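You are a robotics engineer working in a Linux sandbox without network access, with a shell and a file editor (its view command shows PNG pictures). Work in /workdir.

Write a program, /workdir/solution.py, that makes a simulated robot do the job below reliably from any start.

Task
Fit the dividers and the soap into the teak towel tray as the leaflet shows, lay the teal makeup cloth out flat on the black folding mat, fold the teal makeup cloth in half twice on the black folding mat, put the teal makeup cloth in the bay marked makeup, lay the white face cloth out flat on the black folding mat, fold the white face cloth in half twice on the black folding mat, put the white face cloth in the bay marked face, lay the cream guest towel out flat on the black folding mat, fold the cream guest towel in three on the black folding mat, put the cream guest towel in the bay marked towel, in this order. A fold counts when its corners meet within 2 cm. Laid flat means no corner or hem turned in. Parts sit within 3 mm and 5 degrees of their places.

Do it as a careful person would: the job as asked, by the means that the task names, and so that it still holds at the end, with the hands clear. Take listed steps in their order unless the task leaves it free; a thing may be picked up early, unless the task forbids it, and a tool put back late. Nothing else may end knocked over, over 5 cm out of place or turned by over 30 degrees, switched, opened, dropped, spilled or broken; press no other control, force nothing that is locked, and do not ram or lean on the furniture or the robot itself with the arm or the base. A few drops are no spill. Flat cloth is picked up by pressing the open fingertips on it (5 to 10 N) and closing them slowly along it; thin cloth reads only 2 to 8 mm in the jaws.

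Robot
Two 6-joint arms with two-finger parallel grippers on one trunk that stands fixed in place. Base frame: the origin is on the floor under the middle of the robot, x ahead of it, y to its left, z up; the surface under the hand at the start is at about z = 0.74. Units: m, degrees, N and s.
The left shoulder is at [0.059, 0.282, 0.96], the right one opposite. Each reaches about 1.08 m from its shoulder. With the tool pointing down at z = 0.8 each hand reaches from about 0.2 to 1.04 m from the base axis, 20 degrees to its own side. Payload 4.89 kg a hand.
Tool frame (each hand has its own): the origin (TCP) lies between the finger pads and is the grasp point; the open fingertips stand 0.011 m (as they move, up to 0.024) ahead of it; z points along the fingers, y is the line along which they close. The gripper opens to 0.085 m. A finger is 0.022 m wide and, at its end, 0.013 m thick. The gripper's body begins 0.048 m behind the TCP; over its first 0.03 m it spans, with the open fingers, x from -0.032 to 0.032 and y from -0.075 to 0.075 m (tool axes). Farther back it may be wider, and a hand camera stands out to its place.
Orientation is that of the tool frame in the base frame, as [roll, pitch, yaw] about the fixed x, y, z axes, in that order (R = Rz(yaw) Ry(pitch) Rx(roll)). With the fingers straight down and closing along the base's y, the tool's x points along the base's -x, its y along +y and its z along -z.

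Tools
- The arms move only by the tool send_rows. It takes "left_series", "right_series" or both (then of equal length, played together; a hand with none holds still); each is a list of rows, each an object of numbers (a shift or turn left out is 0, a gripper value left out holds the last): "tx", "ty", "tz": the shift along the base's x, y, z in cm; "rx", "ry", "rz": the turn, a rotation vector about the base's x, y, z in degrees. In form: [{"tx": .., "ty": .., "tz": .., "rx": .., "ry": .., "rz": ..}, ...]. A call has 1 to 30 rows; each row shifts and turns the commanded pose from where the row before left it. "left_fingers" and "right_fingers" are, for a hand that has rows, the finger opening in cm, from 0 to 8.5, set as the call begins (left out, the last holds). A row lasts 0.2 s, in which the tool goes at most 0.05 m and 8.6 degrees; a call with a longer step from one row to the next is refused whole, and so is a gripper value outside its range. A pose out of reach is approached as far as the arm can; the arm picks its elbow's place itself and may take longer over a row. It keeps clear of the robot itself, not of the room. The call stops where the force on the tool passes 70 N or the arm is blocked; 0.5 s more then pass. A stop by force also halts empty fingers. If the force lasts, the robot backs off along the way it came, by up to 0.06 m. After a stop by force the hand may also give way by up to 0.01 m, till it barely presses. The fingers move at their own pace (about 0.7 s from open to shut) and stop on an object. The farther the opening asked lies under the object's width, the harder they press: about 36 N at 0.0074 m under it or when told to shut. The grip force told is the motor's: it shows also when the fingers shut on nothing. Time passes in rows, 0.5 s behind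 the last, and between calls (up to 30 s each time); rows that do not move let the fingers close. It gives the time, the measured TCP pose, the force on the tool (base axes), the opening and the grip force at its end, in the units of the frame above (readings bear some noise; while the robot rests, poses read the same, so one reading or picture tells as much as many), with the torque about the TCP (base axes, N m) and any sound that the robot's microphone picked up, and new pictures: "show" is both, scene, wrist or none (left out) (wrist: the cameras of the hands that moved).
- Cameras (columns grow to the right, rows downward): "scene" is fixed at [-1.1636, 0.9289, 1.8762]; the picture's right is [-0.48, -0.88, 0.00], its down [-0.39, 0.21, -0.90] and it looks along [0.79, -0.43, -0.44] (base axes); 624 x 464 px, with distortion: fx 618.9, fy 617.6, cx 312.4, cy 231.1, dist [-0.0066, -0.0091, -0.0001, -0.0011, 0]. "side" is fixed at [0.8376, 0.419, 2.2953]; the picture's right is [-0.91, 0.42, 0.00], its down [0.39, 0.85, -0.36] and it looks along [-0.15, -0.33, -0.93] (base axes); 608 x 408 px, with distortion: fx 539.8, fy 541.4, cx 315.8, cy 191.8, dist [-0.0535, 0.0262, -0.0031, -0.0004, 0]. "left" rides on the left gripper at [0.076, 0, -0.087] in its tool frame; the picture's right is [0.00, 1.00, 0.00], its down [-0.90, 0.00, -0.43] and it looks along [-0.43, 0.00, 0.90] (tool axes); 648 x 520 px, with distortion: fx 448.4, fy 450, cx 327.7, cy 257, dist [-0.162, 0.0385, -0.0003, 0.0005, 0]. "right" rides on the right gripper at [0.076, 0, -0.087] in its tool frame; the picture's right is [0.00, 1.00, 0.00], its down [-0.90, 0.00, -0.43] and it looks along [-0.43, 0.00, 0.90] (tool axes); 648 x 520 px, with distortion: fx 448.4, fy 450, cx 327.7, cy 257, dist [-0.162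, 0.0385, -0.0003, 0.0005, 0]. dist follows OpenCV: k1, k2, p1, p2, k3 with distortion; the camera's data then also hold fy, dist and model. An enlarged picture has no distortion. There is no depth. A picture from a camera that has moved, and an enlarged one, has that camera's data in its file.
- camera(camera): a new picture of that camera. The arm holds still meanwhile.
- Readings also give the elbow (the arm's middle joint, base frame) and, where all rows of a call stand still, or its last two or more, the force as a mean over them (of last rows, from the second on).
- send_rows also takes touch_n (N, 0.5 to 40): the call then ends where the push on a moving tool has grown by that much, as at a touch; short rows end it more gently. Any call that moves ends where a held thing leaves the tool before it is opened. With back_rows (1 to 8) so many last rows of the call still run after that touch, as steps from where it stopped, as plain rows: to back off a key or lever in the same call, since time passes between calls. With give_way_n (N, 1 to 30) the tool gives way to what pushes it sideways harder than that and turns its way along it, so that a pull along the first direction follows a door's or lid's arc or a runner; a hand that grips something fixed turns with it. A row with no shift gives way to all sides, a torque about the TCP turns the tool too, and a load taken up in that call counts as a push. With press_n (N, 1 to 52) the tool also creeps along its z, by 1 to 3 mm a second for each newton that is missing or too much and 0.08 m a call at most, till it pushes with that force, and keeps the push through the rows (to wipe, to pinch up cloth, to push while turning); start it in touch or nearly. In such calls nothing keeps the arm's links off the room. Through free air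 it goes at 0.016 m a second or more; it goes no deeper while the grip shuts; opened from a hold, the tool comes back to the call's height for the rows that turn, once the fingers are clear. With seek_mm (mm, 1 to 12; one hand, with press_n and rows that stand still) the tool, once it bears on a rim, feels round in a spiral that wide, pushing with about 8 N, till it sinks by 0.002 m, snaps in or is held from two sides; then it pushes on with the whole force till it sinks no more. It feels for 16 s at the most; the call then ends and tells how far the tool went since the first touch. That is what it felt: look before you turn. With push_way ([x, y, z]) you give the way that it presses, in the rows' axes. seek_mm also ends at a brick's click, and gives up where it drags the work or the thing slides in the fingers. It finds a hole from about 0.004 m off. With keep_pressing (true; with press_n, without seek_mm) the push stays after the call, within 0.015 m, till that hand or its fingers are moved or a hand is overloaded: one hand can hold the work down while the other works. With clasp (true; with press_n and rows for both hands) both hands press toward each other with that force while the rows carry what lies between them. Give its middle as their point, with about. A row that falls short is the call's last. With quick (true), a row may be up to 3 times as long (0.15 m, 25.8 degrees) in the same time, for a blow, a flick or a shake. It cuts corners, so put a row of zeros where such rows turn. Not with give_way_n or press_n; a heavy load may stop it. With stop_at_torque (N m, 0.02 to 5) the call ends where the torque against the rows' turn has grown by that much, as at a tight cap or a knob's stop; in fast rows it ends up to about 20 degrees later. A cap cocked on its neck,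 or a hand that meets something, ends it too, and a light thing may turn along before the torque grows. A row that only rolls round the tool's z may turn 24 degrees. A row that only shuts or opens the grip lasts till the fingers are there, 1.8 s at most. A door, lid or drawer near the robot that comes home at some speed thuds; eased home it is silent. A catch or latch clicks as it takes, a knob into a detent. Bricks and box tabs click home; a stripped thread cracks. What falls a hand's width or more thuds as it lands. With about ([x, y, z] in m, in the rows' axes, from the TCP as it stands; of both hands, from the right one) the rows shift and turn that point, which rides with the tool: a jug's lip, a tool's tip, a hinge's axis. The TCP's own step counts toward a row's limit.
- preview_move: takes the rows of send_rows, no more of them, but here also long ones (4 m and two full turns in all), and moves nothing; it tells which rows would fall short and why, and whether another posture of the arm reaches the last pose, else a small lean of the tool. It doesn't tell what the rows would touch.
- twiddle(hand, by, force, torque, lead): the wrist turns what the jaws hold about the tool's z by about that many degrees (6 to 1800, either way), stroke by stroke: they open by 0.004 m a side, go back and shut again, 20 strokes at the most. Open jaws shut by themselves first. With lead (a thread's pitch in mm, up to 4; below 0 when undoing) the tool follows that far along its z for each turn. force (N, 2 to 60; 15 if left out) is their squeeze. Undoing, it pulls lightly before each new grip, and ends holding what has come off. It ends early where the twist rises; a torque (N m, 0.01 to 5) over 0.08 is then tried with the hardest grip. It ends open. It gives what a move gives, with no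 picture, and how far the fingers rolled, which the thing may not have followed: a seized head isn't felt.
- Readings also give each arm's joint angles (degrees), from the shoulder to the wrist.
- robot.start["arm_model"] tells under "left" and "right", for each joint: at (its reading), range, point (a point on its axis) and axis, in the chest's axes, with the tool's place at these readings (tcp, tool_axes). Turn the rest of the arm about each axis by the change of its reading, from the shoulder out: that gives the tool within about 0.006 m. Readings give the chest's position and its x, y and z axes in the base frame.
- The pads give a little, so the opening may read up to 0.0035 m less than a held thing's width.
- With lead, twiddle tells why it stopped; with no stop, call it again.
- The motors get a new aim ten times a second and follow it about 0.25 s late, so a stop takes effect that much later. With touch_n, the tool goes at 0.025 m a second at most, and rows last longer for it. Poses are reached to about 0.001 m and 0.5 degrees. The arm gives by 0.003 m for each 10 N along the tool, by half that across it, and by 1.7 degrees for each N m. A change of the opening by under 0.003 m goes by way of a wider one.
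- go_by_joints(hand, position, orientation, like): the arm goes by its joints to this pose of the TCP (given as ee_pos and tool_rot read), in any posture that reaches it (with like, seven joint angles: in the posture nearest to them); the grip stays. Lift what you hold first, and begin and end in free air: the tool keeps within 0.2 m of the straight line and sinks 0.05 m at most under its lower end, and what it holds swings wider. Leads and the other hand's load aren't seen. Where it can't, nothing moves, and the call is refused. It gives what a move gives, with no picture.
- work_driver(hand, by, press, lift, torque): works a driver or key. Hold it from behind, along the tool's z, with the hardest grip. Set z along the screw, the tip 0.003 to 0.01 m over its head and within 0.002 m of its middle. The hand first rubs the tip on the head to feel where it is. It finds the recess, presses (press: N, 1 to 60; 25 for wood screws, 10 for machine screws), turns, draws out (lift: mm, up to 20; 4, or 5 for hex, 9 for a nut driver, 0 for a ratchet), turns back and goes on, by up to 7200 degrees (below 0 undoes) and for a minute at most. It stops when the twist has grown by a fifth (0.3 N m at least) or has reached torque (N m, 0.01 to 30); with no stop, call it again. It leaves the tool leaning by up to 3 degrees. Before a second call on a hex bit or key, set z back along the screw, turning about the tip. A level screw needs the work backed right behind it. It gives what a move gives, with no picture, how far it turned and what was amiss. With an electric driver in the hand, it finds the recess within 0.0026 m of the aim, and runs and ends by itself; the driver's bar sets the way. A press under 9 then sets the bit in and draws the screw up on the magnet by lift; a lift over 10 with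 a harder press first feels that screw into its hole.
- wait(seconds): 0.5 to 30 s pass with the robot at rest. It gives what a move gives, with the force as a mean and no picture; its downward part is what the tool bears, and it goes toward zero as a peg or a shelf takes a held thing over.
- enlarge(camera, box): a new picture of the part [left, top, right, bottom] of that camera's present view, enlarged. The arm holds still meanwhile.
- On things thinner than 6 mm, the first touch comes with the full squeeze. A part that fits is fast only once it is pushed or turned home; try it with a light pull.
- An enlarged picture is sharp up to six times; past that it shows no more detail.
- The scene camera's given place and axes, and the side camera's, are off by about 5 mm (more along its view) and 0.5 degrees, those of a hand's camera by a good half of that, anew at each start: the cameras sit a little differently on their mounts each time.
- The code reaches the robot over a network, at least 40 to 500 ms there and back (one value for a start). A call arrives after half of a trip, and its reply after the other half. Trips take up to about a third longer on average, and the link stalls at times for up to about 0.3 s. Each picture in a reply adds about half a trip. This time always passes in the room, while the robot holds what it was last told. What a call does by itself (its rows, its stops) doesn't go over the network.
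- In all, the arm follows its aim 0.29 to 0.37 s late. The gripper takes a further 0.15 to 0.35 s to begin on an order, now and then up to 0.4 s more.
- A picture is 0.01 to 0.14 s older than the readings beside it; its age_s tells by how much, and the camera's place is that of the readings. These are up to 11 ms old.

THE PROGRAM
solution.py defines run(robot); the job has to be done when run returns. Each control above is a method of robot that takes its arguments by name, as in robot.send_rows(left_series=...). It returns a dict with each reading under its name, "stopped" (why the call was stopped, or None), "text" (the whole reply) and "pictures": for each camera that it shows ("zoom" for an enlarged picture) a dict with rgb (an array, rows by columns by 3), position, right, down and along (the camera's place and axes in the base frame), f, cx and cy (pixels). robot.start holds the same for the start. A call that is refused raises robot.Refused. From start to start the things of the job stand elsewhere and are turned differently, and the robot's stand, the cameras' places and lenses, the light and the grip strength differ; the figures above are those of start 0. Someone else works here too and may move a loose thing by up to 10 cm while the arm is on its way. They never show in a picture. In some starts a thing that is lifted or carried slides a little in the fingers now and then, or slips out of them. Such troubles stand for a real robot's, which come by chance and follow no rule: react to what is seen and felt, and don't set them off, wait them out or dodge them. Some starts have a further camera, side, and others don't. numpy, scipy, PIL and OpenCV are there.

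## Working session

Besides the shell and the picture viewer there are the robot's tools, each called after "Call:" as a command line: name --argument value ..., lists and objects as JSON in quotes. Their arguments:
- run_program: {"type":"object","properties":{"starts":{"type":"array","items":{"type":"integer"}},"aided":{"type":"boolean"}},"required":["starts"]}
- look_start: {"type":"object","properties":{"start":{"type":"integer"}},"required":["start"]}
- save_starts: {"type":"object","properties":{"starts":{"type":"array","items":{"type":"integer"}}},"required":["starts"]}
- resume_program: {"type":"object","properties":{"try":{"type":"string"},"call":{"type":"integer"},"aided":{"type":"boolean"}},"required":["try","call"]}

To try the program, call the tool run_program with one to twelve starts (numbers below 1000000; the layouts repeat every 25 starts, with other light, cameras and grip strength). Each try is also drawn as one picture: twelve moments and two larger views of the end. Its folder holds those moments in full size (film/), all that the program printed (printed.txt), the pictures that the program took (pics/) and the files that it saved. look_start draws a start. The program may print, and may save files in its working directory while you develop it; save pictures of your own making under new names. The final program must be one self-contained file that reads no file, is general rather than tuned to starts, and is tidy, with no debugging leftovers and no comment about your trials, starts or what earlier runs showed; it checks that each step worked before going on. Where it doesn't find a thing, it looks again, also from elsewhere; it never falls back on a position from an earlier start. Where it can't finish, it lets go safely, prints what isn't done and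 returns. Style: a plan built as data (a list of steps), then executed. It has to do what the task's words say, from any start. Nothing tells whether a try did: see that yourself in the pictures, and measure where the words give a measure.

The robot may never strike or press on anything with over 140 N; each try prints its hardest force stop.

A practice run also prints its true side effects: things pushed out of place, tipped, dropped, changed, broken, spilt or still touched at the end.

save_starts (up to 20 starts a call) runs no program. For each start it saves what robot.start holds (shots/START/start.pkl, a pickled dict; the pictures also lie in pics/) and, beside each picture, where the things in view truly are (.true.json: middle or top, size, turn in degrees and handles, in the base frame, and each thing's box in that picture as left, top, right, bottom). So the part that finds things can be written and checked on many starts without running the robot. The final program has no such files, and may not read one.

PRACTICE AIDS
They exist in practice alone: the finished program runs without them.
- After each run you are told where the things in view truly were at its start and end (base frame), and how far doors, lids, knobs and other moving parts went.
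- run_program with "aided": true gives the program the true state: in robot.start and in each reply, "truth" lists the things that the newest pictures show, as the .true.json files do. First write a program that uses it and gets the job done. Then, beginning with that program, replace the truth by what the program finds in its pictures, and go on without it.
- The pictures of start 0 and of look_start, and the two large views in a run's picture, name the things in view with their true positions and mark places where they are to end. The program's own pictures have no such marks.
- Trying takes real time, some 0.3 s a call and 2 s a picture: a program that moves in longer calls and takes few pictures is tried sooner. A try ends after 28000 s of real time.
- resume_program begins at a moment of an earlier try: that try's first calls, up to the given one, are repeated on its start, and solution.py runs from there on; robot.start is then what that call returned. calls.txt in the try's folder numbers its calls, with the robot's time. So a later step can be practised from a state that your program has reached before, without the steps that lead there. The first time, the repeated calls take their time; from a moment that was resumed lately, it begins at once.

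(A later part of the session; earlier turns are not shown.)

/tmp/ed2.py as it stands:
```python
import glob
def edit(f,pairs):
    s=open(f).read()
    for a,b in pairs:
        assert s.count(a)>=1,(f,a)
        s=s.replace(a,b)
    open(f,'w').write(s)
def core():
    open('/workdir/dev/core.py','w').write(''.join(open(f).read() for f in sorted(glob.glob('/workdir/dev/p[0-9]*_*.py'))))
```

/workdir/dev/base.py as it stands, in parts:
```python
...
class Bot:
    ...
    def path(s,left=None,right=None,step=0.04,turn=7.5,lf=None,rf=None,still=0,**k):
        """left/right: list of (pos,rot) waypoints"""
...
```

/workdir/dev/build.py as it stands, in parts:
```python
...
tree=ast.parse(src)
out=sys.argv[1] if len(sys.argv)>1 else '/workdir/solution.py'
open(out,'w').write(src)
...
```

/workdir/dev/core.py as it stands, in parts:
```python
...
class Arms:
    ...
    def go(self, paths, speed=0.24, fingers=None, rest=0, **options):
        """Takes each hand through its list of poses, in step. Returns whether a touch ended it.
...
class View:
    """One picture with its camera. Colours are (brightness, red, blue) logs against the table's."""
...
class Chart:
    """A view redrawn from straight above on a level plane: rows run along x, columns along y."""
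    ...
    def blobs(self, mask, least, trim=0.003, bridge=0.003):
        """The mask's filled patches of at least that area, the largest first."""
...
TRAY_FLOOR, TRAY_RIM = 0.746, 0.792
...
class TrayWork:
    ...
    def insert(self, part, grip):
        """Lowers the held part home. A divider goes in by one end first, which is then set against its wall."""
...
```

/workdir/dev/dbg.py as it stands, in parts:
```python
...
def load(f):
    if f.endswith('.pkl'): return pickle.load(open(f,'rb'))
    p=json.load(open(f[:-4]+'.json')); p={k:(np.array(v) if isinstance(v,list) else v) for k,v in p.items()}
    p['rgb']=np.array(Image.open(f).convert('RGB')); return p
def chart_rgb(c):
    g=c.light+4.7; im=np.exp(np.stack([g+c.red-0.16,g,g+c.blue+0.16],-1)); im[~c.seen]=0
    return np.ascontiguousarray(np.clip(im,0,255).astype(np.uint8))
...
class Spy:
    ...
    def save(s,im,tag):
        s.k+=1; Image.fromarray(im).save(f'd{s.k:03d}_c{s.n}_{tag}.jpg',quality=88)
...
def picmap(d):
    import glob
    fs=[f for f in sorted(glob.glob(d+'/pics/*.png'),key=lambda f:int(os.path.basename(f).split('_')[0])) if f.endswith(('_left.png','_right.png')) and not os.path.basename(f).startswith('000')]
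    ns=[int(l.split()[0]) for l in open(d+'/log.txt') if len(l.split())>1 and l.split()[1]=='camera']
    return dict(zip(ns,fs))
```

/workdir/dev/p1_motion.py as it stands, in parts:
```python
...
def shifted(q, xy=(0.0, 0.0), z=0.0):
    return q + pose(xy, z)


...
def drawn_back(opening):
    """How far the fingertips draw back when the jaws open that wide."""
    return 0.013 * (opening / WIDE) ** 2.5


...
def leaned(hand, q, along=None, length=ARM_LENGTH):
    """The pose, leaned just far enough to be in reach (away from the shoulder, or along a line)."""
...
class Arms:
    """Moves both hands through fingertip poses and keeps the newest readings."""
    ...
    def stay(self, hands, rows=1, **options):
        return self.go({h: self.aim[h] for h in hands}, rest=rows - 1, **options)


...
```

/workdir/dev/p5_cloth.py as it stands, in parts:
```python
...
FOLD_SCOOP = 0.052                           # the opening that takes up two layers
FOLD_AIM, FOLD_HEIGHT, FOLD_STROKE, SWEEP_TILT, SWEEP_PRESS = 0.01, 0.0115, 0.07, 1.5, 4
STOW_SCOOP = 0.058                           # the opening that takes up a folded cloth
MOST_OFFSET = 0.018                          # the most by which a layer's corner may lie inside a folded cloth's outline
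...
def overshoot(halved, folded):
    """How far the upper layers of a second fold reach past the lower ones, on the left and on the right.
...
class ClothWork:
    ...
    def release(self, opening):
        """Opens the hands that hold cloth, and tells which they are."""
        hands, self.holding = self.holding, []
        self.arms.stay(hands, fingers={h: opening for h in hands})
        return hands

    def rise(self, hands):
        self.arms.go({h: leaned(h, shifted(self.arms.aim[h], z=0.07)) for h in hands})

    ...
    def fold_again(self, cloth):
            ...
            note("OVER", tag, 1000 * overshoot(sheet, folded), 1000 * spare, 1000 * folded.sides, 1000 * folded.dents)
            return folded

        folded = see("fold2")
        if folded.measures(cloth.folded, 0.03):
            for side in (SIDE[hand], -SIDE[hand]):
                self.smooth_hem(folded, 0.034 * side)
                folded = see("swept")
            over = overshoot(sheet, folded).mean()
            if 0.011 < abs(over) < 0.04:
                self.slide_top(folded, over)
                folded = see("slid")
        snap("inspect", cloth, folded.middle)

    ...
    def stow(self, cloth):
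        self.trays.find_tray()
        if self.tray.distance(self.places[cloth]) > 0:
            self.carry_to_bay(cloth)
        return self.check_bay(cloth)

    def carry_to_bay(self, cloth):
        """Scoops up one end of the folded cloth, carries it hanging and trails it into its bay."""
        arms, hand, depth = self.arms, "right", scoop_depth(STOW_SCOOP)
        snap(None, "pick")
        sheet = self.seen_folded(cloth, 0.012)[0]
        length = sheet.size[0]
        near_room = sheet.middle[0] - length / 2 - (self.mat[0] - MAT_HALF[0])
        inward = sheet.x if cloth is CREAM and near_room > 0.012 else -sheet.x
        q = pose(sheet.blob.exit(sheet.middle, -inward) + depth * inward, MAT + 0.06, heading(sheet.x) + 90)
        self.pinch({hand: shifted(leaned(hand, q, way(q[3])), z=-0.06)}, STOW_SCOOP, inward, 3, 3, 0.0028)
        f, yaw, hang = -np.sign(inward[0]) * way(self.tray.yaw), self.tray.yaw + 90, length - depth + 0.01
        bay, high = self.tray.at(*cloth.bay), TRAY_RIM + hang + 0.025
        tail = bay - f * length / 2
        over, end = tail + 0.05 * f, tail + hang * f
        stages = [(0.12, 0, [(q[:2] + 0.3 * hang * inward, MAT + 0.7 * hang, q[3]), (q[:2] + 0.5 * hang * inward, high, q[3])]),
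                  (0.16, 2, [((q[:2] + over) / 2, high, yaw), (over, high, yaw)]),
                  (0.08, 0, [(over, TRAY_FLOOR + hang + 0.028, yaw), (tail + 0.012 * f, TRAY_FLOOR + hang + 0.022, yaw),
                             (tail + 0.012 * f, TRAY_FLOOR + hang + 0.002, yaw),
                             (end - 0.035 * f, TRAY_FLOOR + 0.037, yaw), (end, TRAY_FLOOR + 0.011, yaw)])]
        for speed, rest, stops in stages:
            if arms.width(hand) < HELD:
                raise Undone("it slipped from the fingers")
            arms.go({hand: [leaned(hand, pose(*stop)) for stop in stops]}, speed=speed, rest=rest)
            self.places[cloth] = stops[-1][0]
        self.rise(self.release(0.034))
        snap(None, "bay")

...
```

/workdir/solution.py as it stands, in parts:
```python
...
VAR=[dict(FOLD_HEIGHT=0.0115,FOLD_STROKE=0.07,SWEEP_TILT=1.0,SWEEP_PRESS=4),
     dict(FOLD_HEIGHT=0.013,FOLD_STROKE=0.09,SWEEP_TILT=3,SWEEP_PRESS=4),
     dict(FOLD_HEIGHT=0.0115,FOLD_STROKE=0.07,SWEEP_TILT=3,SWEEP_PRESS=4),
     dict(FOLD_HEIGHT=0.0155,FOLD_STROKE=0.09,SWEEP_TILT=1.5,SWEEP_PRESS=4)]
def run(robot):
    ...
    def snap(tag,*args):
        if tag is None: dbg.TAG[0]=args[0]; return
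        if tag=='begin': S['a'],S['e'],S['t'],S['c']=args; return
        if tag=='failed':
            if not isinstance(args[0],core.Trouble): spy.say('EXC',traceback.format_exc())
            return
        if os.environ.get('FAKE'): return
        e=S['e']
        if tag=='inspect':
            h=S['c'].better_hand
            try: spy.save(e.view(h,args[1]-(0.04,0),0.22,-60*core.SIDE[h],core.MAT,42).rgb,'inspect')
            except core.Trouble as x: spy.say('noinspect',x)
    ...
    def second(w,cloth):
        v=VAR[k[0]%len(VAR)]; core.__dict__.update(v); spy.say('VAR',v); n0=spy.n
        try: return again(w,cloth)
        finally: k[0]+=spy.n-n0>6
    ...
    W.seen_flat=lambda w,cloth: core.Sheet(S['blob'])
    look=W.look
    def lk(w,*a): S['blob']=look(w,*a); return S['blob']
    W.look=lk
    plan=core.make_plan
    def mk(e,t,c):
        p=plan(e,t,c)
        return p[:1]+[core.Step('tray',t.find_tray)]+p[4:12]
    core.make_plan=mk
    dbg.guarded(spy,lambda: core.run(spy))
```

```bash
cd /tmp/j; cat > k1.py <<'EOF'
import sys,os,re,glob,pickle; sys.path.insert(0,'/workdir/dev')
import core,dbg,numpy as np,cv2
from PIL import Image
RUN=sys.argv[1]; S=[]
for d in sorted(glob.glob(f'/workdir/runs/{RUN}_start*')):
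    pm=dbg.picmap(d); n=0; cur=None; cl=None
    for l in open(d+'/log.txt'):
        if l[0].isdigit(): n=int(l.split()[0])
        if l.startswith('# CLOTH'): cl=core.TEAL if 'teal' in l else core.WHITE
        if l.startswith('# VAR'): v=eval(l[6:]); cur=dict(d=d,var=v,pics=[],cl=cl.name,w=None,txt=[]); S.append(cur)
        if cur is None: continue
        if l.startswith('# pinched 0.052'): cur['w']=re.search(r"', ([\d.]+),",l)[1]
        if l.startswith('# OVER'):
            x=[round(float(t)) for t in re.findall(r'-?\d+\.\d*(?:e[+-]\d+)?',l)]; cur['pics'].append((l.split()[2],pm[n],x))
        if l.startswith('# BAY '): cur['pics'].append(('bay',pm[n],[round(float(t)) for t in re.findall(r'-?\d+\.\d*',l)]))
        if l.startswith('# EXC'): print(d,'EXC')
S=[s for s in S if s['pics']]; S.sort(key=lambda s:tuple(s['var'].values()))
for k,s in enumerate(S):
    cl=core.TEAL if 'teal' in s['cl'] else core.WHITE; row=[]
    for tag,f,x in s['pics']:
        v=core.View(dbg.load(f)); sight=v.axes.T@np.array([0,-0.2,1]); t=(v.place+sight*(0.75-v.place[2])/sight[2])[:2]
        c=core.Chart(v,t,(0.13,0.13),0.75); b=c.blobs(cl.colour(c),0.004)
        mid=b[0].middle if b and (tag in('bay','fold2')) else mid
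        im=dbg.chart_rgb(core.Chart(v,mid,(0.088,0.082),0.75,0.00085))[::-1,::-1]; im=np.clip((im-40.)*(1.35 if cl is core.WHITE else 1.5)+30,0,255).astype(np.uint8).copy()
        cv2.putText(im,(f"{k} {1000*s['var']['FOLD_HEIGHT']:.0f}/{s['var']['SWEEP_TILT']} " if tag=='fold2' else tag+' ')+(f'{x[2]} {x[3]}' if tag!='bay' else ''),(2,13),0,0.5,(255,0,0),2); row.append(im[:206,:192])
    s['row']=row
    print(k,s['d'][-2:],s['cl'][:4],s['w'],*[f'{t[:2]}{x[2:8] if t!="bay" else x[:4]}'.replace(' ','') for t,f,x in s['pics']])
pickle.dump(S,open(f'S{RUN}.pkl','wb'))
z=S[0]['row'][0]*0; rows=[np.hstack(s['row']+[z]*(5-len(s['row']))) for s in S]
if len(rows)%2: rows.append(rows[0]*0)
Image.fromarray(np.vstack([np.hstack(rows[i:i+2]) for i in range(0,len(rows),2)])).save('/workdir/v/a.png')
EOF
python k1.py 027
```

```text
0 51 whit 0.0027 fo[-38,-11,139,123,128,125] sw[-27,-8,133,124,127,124] sw[-21,-4,130,124,125,125] sl[2,5,127,123,122,129] ba[116,113,115,127]
1 52 teal 0.003 fo[-7,2,124,128,127,123] sw[-5,8,124,130,134,122] sw[9,15,123,130,132,125] ba[109,133,126,113]
2 55 whit 0.0057 fo[0,-5,122,126,126,126] sw[0,-6,123,126,126,126] sw[0,0,124,125,128,126] ba[123,138,117,100]
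3 56 teal 0.0034 fo[1,-2,123,125,131,127] sw[1,4,124,128,129,126] sw[28,32,131,126,124,125] sl[8,8,126,128,123,123] ba[118,134,103,112]
4 59 whit 0.0036 fo[-1,-1,130,124,124,126] sw[4,3,130,126,124,126] sw[13,21,129,125,127,125] sl[4,1,131,127,127,125]
5 60 teal 0.0071 fo[7,7,113,128,149,132] sw[9,10,115,129,148,132] sw[37,16,128,127,139,125] sl[13,-2,129,130,148,122]
6 50 teal 0.0041 fo[-7,-12,125,122,125,128] sw[-7,-9,124,125,130,126] sw[-7,-9,124,126,131,124] sl[-2,-8,128,126,128,126] ba[114,129,105,115]
7 54 teal 0.0039 fo[-1,-2,126,125,128,127] sw[-2,-4,125,126,129,127] sw[-3,-3,126,126,129,126] ba[113,129,119,120]
8 57 whit 0.0035 fo[-7,2,121,126,124,123] sw[-7,1,122,126,126,124] sw[-7,1,121,127,126,123] ba[110,121,109,113]
9 58 teal 0.0036 fo[122,87,119,117,138,132] sw[119,91,122,120,138,130] sw[148,121,113,119,125,128] ba[109,125,107,119]
10 61 whit 0.0027 fo[0,-1,130,122,133,129] sw[0,-1,129,123,132,128] sw[1,0,126,126,132,128] ba[108,121,111,115]
11 53 teal 0.0065 fo[-7,-1,127,129,124,126] sw[-7,-1,130,128,123,126] sw[-5,-1,129,128,122,127] ba[117,125,97,119]
12 57 teal 0.0037 fo[57,57,122,121,143,128] sw[50,55,124,121,146,130] sw[72,71,124,121,161,131] ba[142,119,145,124]
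13 61 teal 0.0032 fo[-1,-14,127,127,127,127] sw[27,-2,127,132,145,129] sw[26,-2,126,131,143,128] sl[6,-15,125,131,139,128] ba[123,130,135,116]
14 50 whit 0.0084 fo[-5,-19,127,127,131,127] sw[-5,-17,127,128,130,126] sw[7,-7,128,130,127,124]
15 51 teal 0.0037 fo[-8,-16,126,128,129,126] sw[-5,-14,127,131,128,124] sw[-3,-8,127,130,127,124] ba[112,120,116,120]
16 54 whit 0.0032 fo[-2,5,121,122,130,126] sw[0,9,121,125,134,126] sw[59,66,134,121,133,125] sl[20,1,126,125,122,124]
17 55 teal 0.0105 fo[-16,-9,129,123,128,129] sw[-14,-10,128,126,128,128] sw[-4,-7,126,124,129,128] ba[109,123,110,124]
18 59 teal 0.0037 fo[28,12,130,132,125,128] sw[28,14,132,133,125,128] sw[30,23,134,133,129,128] sl[8,-9,126,136,126,127] ba[113,125,118,122]
```

View /workdir/v/a.png

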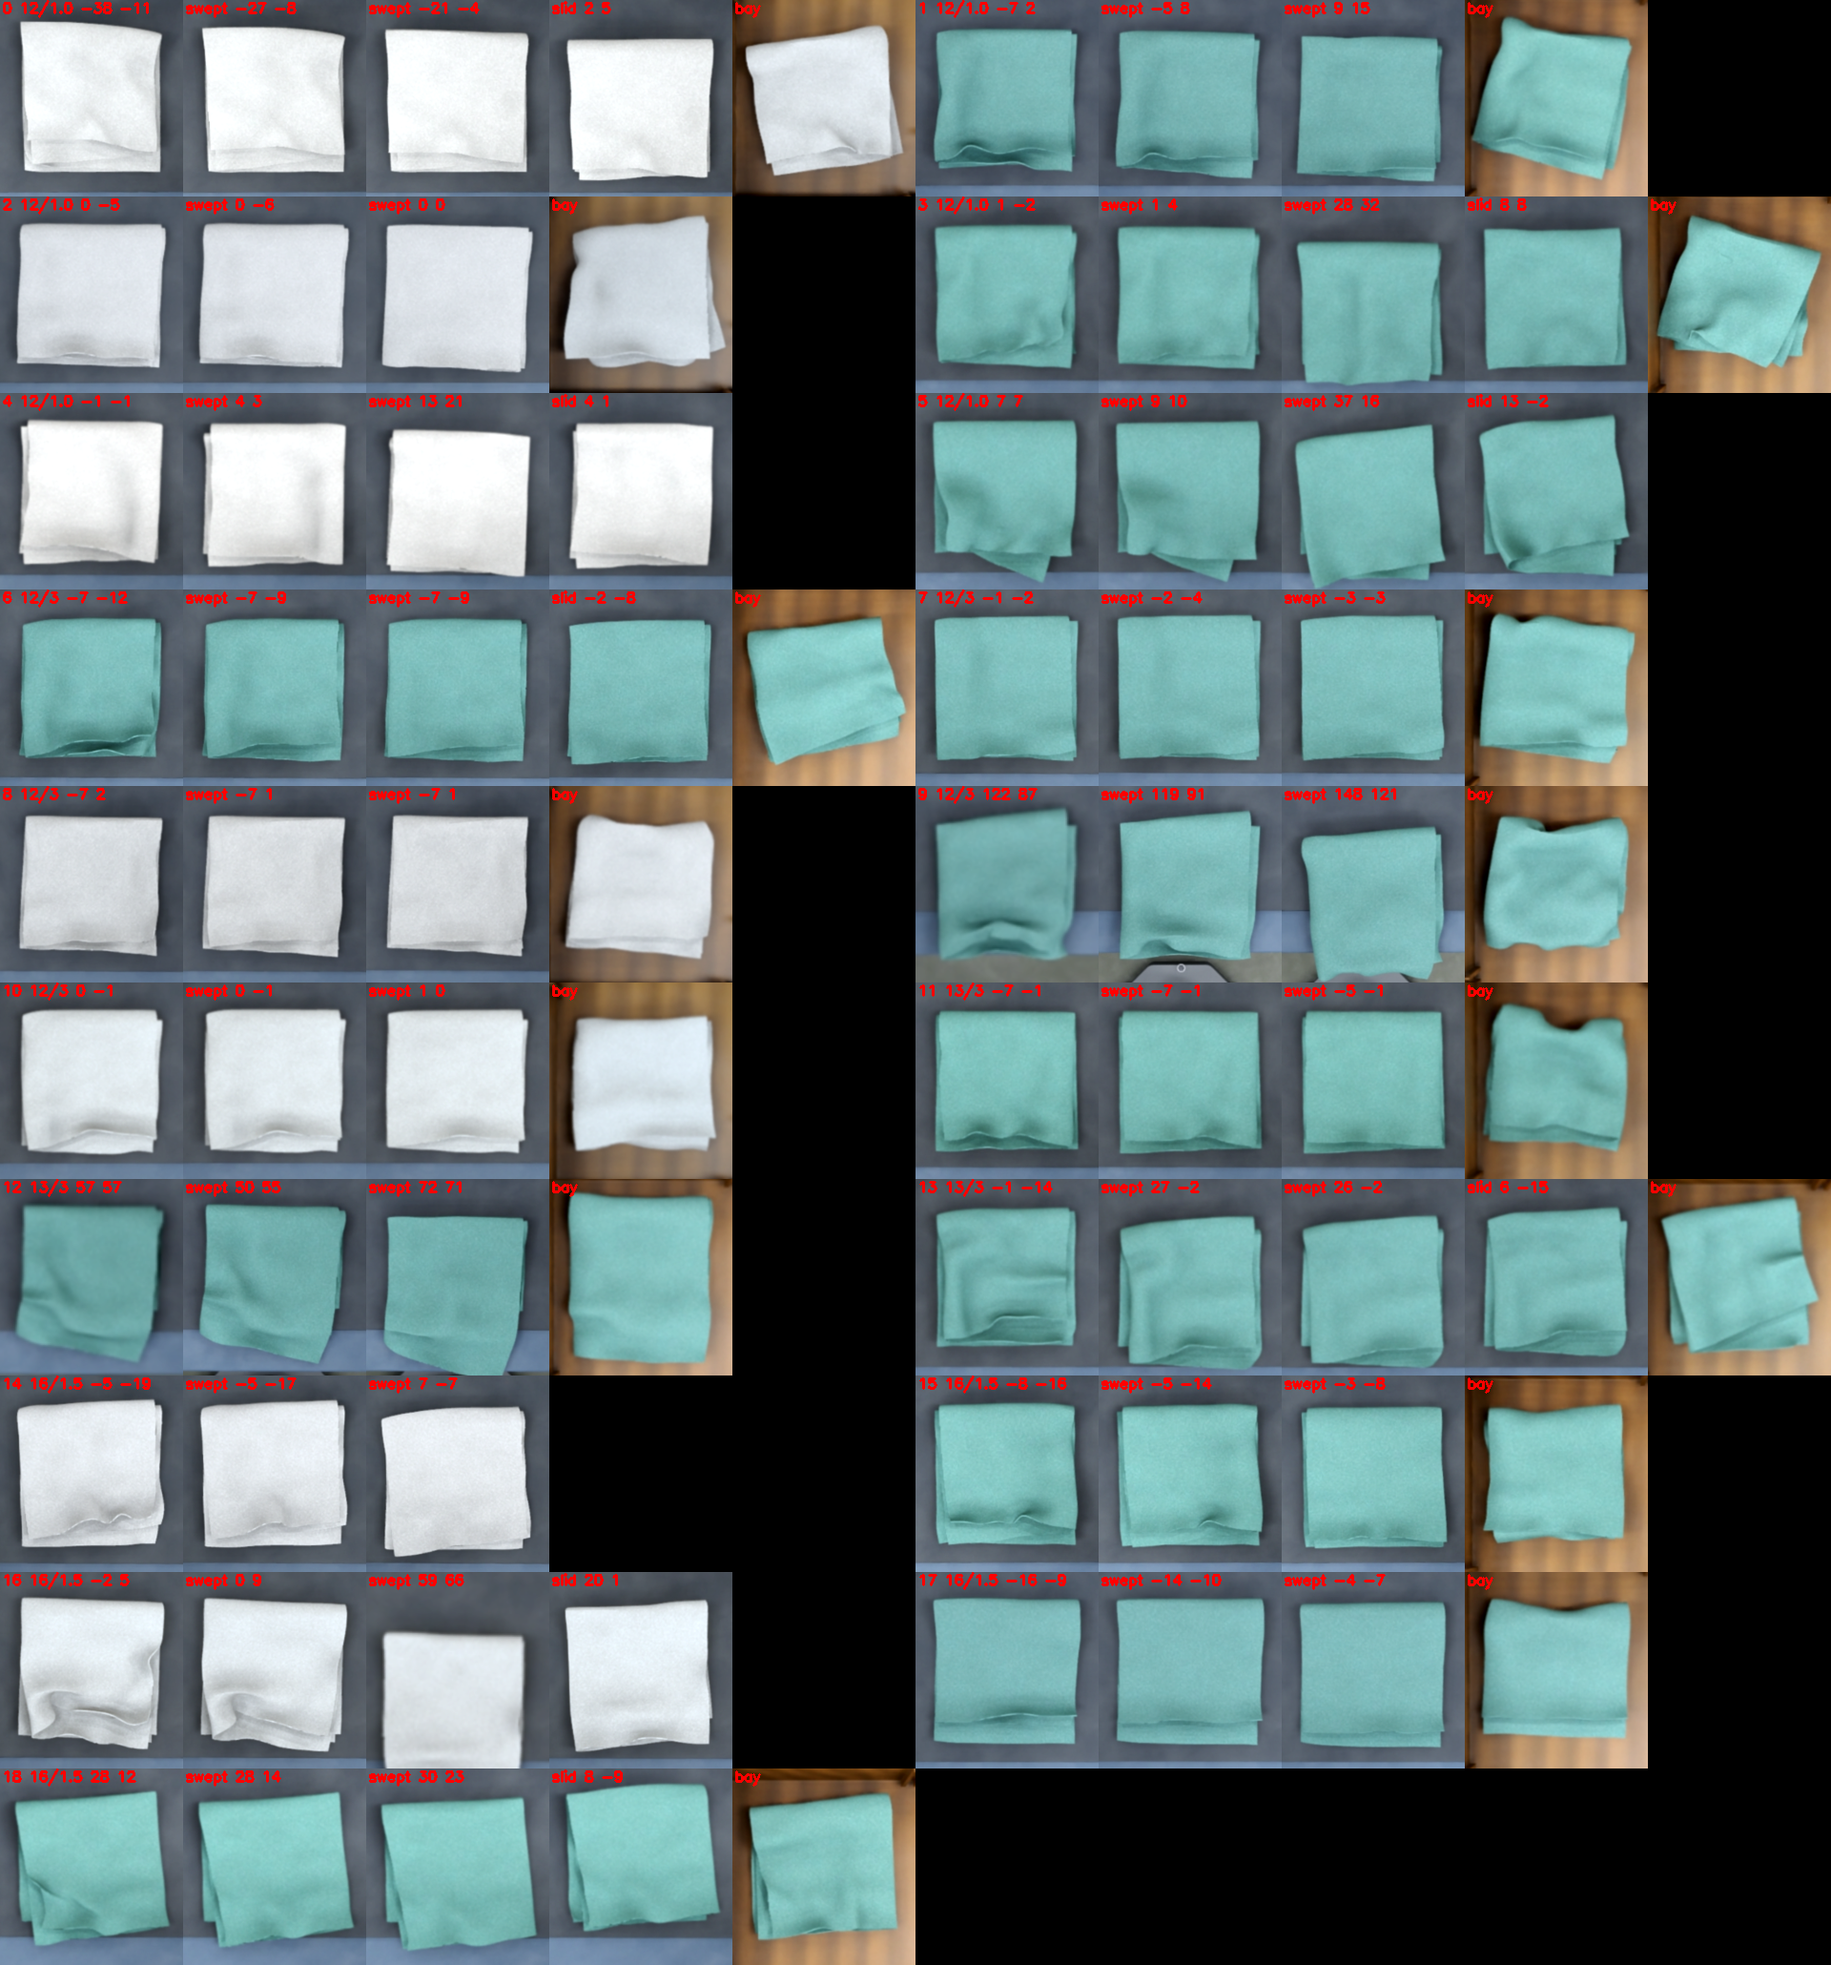

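```bash
cd /workdir; cat > /tmp/e4.py <<'EOF'
import sys; sys.path.insert(0,'/tmp')
from ed2 import *
f='/workdir/dev/p5_cloth.py'
edit(f,[("= 0.01, 0.0115, 0.07, 1.5, 4\n","= -0.003, 0.0155, 0.09, 2.7, 4\nROUND, PRESSED = True, False\n"),
('''            over = overshoot(sheet, folded).mean()
            if 0.011 < abs(over) < 0.04:
''','''            most = 2 * (folded.sides[[0, 2]].mean() - 0.12) + 0.006
            over = np.clip(overshoot(sheet, folded).mean(), -most, most) - 0.006
            if 0.009 < abs(over) < 0.04:
'''),
('''                  (0.08, 0, [(over, TRAY_FLOOR + hang + 0.028, yaw), (tail + 0.012 * f, TRAY_FLOOR + hang + 0.022, yaw),
                             (tail + 0.012 * f, TRAY_FLOOR + hang + 0.002, yaw),
                             (end - 0.035 * f, TRAY_FLOOR + 0.037, yaw), (end, TRAY_FLOOR + 0.011, yaw)])]
''','''                  (0.08, 0, [(over, TRAY_FLOOR + hang + 0.028, yaw), (tail + 0.012 * f, TRAY_FLOOR + hang + 0.022, yaw),
                             (tail + 0.012 * f, TRAY_FLOOR + hang + 0.002, yaw),
                             (end - 0.035 * f, TRAY_FLOOR + 0.037, yaw), (end, TRAY_FLOOR + 0.011, yaw)])]
        if ROUND:
            stages[2] = (0.06, 0, [(over, TRAY_FLOOR + hang + 0.028, yaw), (tail + 0.002 * f, TRAY_FLOOR + hang + 0.018, yaw),
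                                   (tail + 0.002 * f, TRAY_FLOOR + hang - 0.008, yaw), (tail + 0.034 * f, TRAY_FLOOR + hang - 0.024, yaw),
                                   (end - 0.022 * f, TRAY_FLOOR + 0.038, yaw), (end - 0.006 * f, TRAY_FLOOR + 0.011, yaw)])
'''),
('''        self.rise(self.release(0.034))
''','''        if PRESSED:
            self.holding = []
            with contextlib.suppress(Slipped):
                arms.stay([hand], 4, press_n=3)
            widths = np.linspace(0.008, 0.062, 5)
            for before, width in zip(widths, widths[1:]):
                step = shifted(arms.aim[hand], f * ((width - before) / 2 - 0.001), 0.7 * (drawn_back(before) - drawn_back(width)))
                with contextlib.suppress(Slipped):
                    arms.go({hand: step}, speed=0.05, press_n=3, fingers={hand: width})
        else:
            self.release(0.064)
        arms.go({hand: leaned(hand, shifted(arms.aim[hand], z=0.07))}, speed=0.08)
''')])
core()
EOF
python /tmp/e4.py
python - <<'EOF'
s=open('/workdir/dev/driver027.txt').read()
a=s.index('VAR=['); b=s.index('def run')
s=s[:a]+'''VAR=[dict(ROUND=False,PRESSED=False,SWEEP_TILT=2.7),dict(ROUND=True,PRESSED=False,SWEEP_TILT=2.7),dict(ROUND=True,PRESSED=True,SWEEP_TILT=2.7)]
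'''+s[b:]
s=s.replace('TIME_LIMIT=560','TIME_LIMIT=620').replace("if tag=='inspect':","if tag=='xinspect':")
s=s.replace("    core.make_plan=mk\n","""    core.make_plan=mk
    check=core.Arms.check_limits; stow=W.stow
    def second2(w,cloth):
        second(w,cloth); core.TIME_LIMIT+=130
    def stow2(w,cloth):
        core.TIME_LIMIT=620; return stow(w,cloth)
    W.fold_again,W.stow=second2,stow2
""").replace("TIME_LIMIT=620","TIME_LIMIT=570")
open('/workdir/dev/driver028.txt','w').write(s); open('/workdir/solution.py','w').write(s)
EOF
for s in 1 11; do (cd /tmp/x_start$s && python /tmp/fk4.py > out.txt 2>&1) & done; wait; for s in 1 11; do cd /tmp/x_start$s; tail -n 2 out.txt; grep -c EXC log.txt; grep -E '# (P|VAR)' log.txt | cut -c1-90; done; tail -n 16 /tmp/x_start1/log.txt | cut -c1-150
```

```text
1 [0.645 0.28 ] noroute 2 t 494.6 cpu 20
0
# P 0 s, done: find the mat and calibrate the hand cameras
# P 0 s, done: tray
# P 129 s, done: lay the teal makeup cloth out flat (5 moves, sides 245, 245, 245, 245 mm,
# P 152 s, done: fold the teal makeup cloth in half (sides 245, 123, 245, 123 mm)
# VAR {'ROUND': True, 'PRESSED': False, 'SWEEP_TILT': 2.7}
# P 218 s, done: fold the teal makeup cloth in half again
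# P 247 s, done: put the teal makeup cloth in its bay
# P 372 s, done: lay the white face cloth out flat (5 moves, sides 245, 245, 245, 245 mm, 
# P 395 s, done: fold the white face cloth in half (sides 245, 123, 245, 123 mm)
# VAR {'ROUND': True, 'PRESSED': True, 'SWEEP_TILT': 2.7}
# P 461 s, done: fold the white face cloth in half again
# P 495 s, done: put the white face cloth in its bay
11 [ 0.495 -0.07 ] noroute 0 t 511.0 cpu 14
0
# P 0 s, done: find the mat and calibrate the hand cameras
# P 0 s, done: tray
# P 129 s, done: lay the teal makeup cloth out flat (5 moves, sides 245, 245, 245, 245 mm,
# P 157 s, done: fold the teal makeup cloth in half (sides 245, 123, 245, 123 mm)
# VAR {'ROUND': True, 'PRESSED': True, 'SWEEP_TILT': 2.7}
# P 226 s, done: fold the teal makeup cloth in half again
# P 260 s, done: put the teal makeup cloth in its bay
# P 387 s, done: lay the white face cloth out flat (5 moves, sides 245, 245, 245, 245 mm, 
# P 415 s, done: fold the white face cloth in half (sides 245, 123, 245, 123 mm)
# VAR {'ROUND': False, 'PRESSED': False, 'SWEEP_TILT': 2.7}
# P 483 s, done: fold the white face cloth in half again
# P 511 s, done: put the white face cloth in its bay
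254 t=474.4 (0) 4 {'right_fingers': 0, 'press_n': 7} R [0.5996,0.2488,0.772] [177,0,-94] F[-0.3,0.5,-0.9] w0.005 g0.0 
# closed [('right', 0.005, 0.0)]
255 t=475.4 (0) 1 {'right_fingers': 0.55} R [0.5996,0.2488,0.777] [177,0,-94] F[-0.3,0.5,-0.9] w0.0055000000000000005 g0.0 
256 t=476.4 (0) 1 {'right_fingers': 0} R [0.5996,0.2488,0.777] [177,0,-94] F[-0.3,0.5,-0.9] w0.005 g0.0 
# pinched 0.058 [('right', 0.005, 0.0, 3)]
257 t=478.8 (0) 8  R [0.5562,0.2522,0.9255] [-180,0,-94] F[-0.3,0.5,-0.9] w0.005 g0.0 
258 t=482.0 (0) 12  R [0.5855,-0.024,0.9255] [-180,0,-90] F[-0.3,0.5,-0.9] w0.005 g0.0 
259 t=487.2 (0) 22  R [0.614,-0.024,0.781] [-180,0,-90] F[-0.3,0.5,-0.9] w0.005 g0.0 
260 t=488.8 (0) 4 {'press_n': 3} R [0.614,-0.024,0.781] [-180,0,-90] F[-0.3,0.5,-0.9] w0.005 g0.0 
261 t=489.8 (0) 1 {'right_fingers': np.float64(2.15), 'press_n': 3} R [0.6198,-0.024,0.7807] [-180,0,-90] F[-0.3,0.5,-0.9] w0.0215 g0.0 
262 t=490.8 (0) 1 {'right_fingers': np.float64(3.5), 'press_n': 3} R [0.6256,-0.024,0.78] [-180,0,-90] F[-0.3,0.5,-0.9] w0.035 g0.0 
263 t=491.8 (0) 1 {'right_fingers': np.float64(4.85), 'press_n': 3} R [0.6314,-0.024,0.7788] [-180,0,-90] F[-0.3,0.5,-0.9] w0.048499999999999995 g0.0 
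264 t=492.8 (0) 1 {'right_fingers': np.float64(6.2), 'press_n': 3} R [0.6372,-0.024,0.7769] [-180,0,-90] F[-0.3,0.5,-0.9] w0.062 g0.0 
265 t=494.6 (0) 5  R [0.6372,-0.024,0.8469] [-180,0,-90] F[-0.3,0.5,-0.9] w0.062 g0.0 
# BAYFAIL test
# P 495 s, done: put the white face cloth in its bay
```

```bash
cd /workdir; ls; head -c 600 solution.py; wc -l solution.py dev/p*.py
```

```text
dev
pics
runs
shots
solution.py
start0
tools
v
import sys,os; sys.path.insert(0,'/workdir/dev')
import core,dbg,numpy as np,traceback
VAR=[dict(ROUND=False,PRESSED=False,SWEEP_TILT=2.7),dict(ROUND=True,PRESSED=False,SWEEP_TILT=2.7),dict(ROUND=True,PRESSED=True,SWEEP_TILT=2.7)]
def run(robot):
    spy=dbg.Spy(robot); dbg.hook(core,spy); n=dbg.layout(); k=[n]
    core.TIME_LIMIT=570; core.TRIES=99; S={}
    def say(*a): print(*[str(x)[:60] for x in a]) if 'Stop' in a[0] else 0; spy.say('P',*a)
    core.print=say
    def snap(tag,*args):
        if tag is None: dbg.TAG[0]=args[0]; return
        if tag=='begin': S['a'],S['e'],S['t'],S['c']=ar   56 solution.py
  342 dev/p1_motion.py
  339 dev/p2_vision.py
   71 dev/p3_eyes.py
  364 dev/p4_parts.py
  711 dev/p5_cloth.py
   55 dev/p6_plan.py
 1938 total
```

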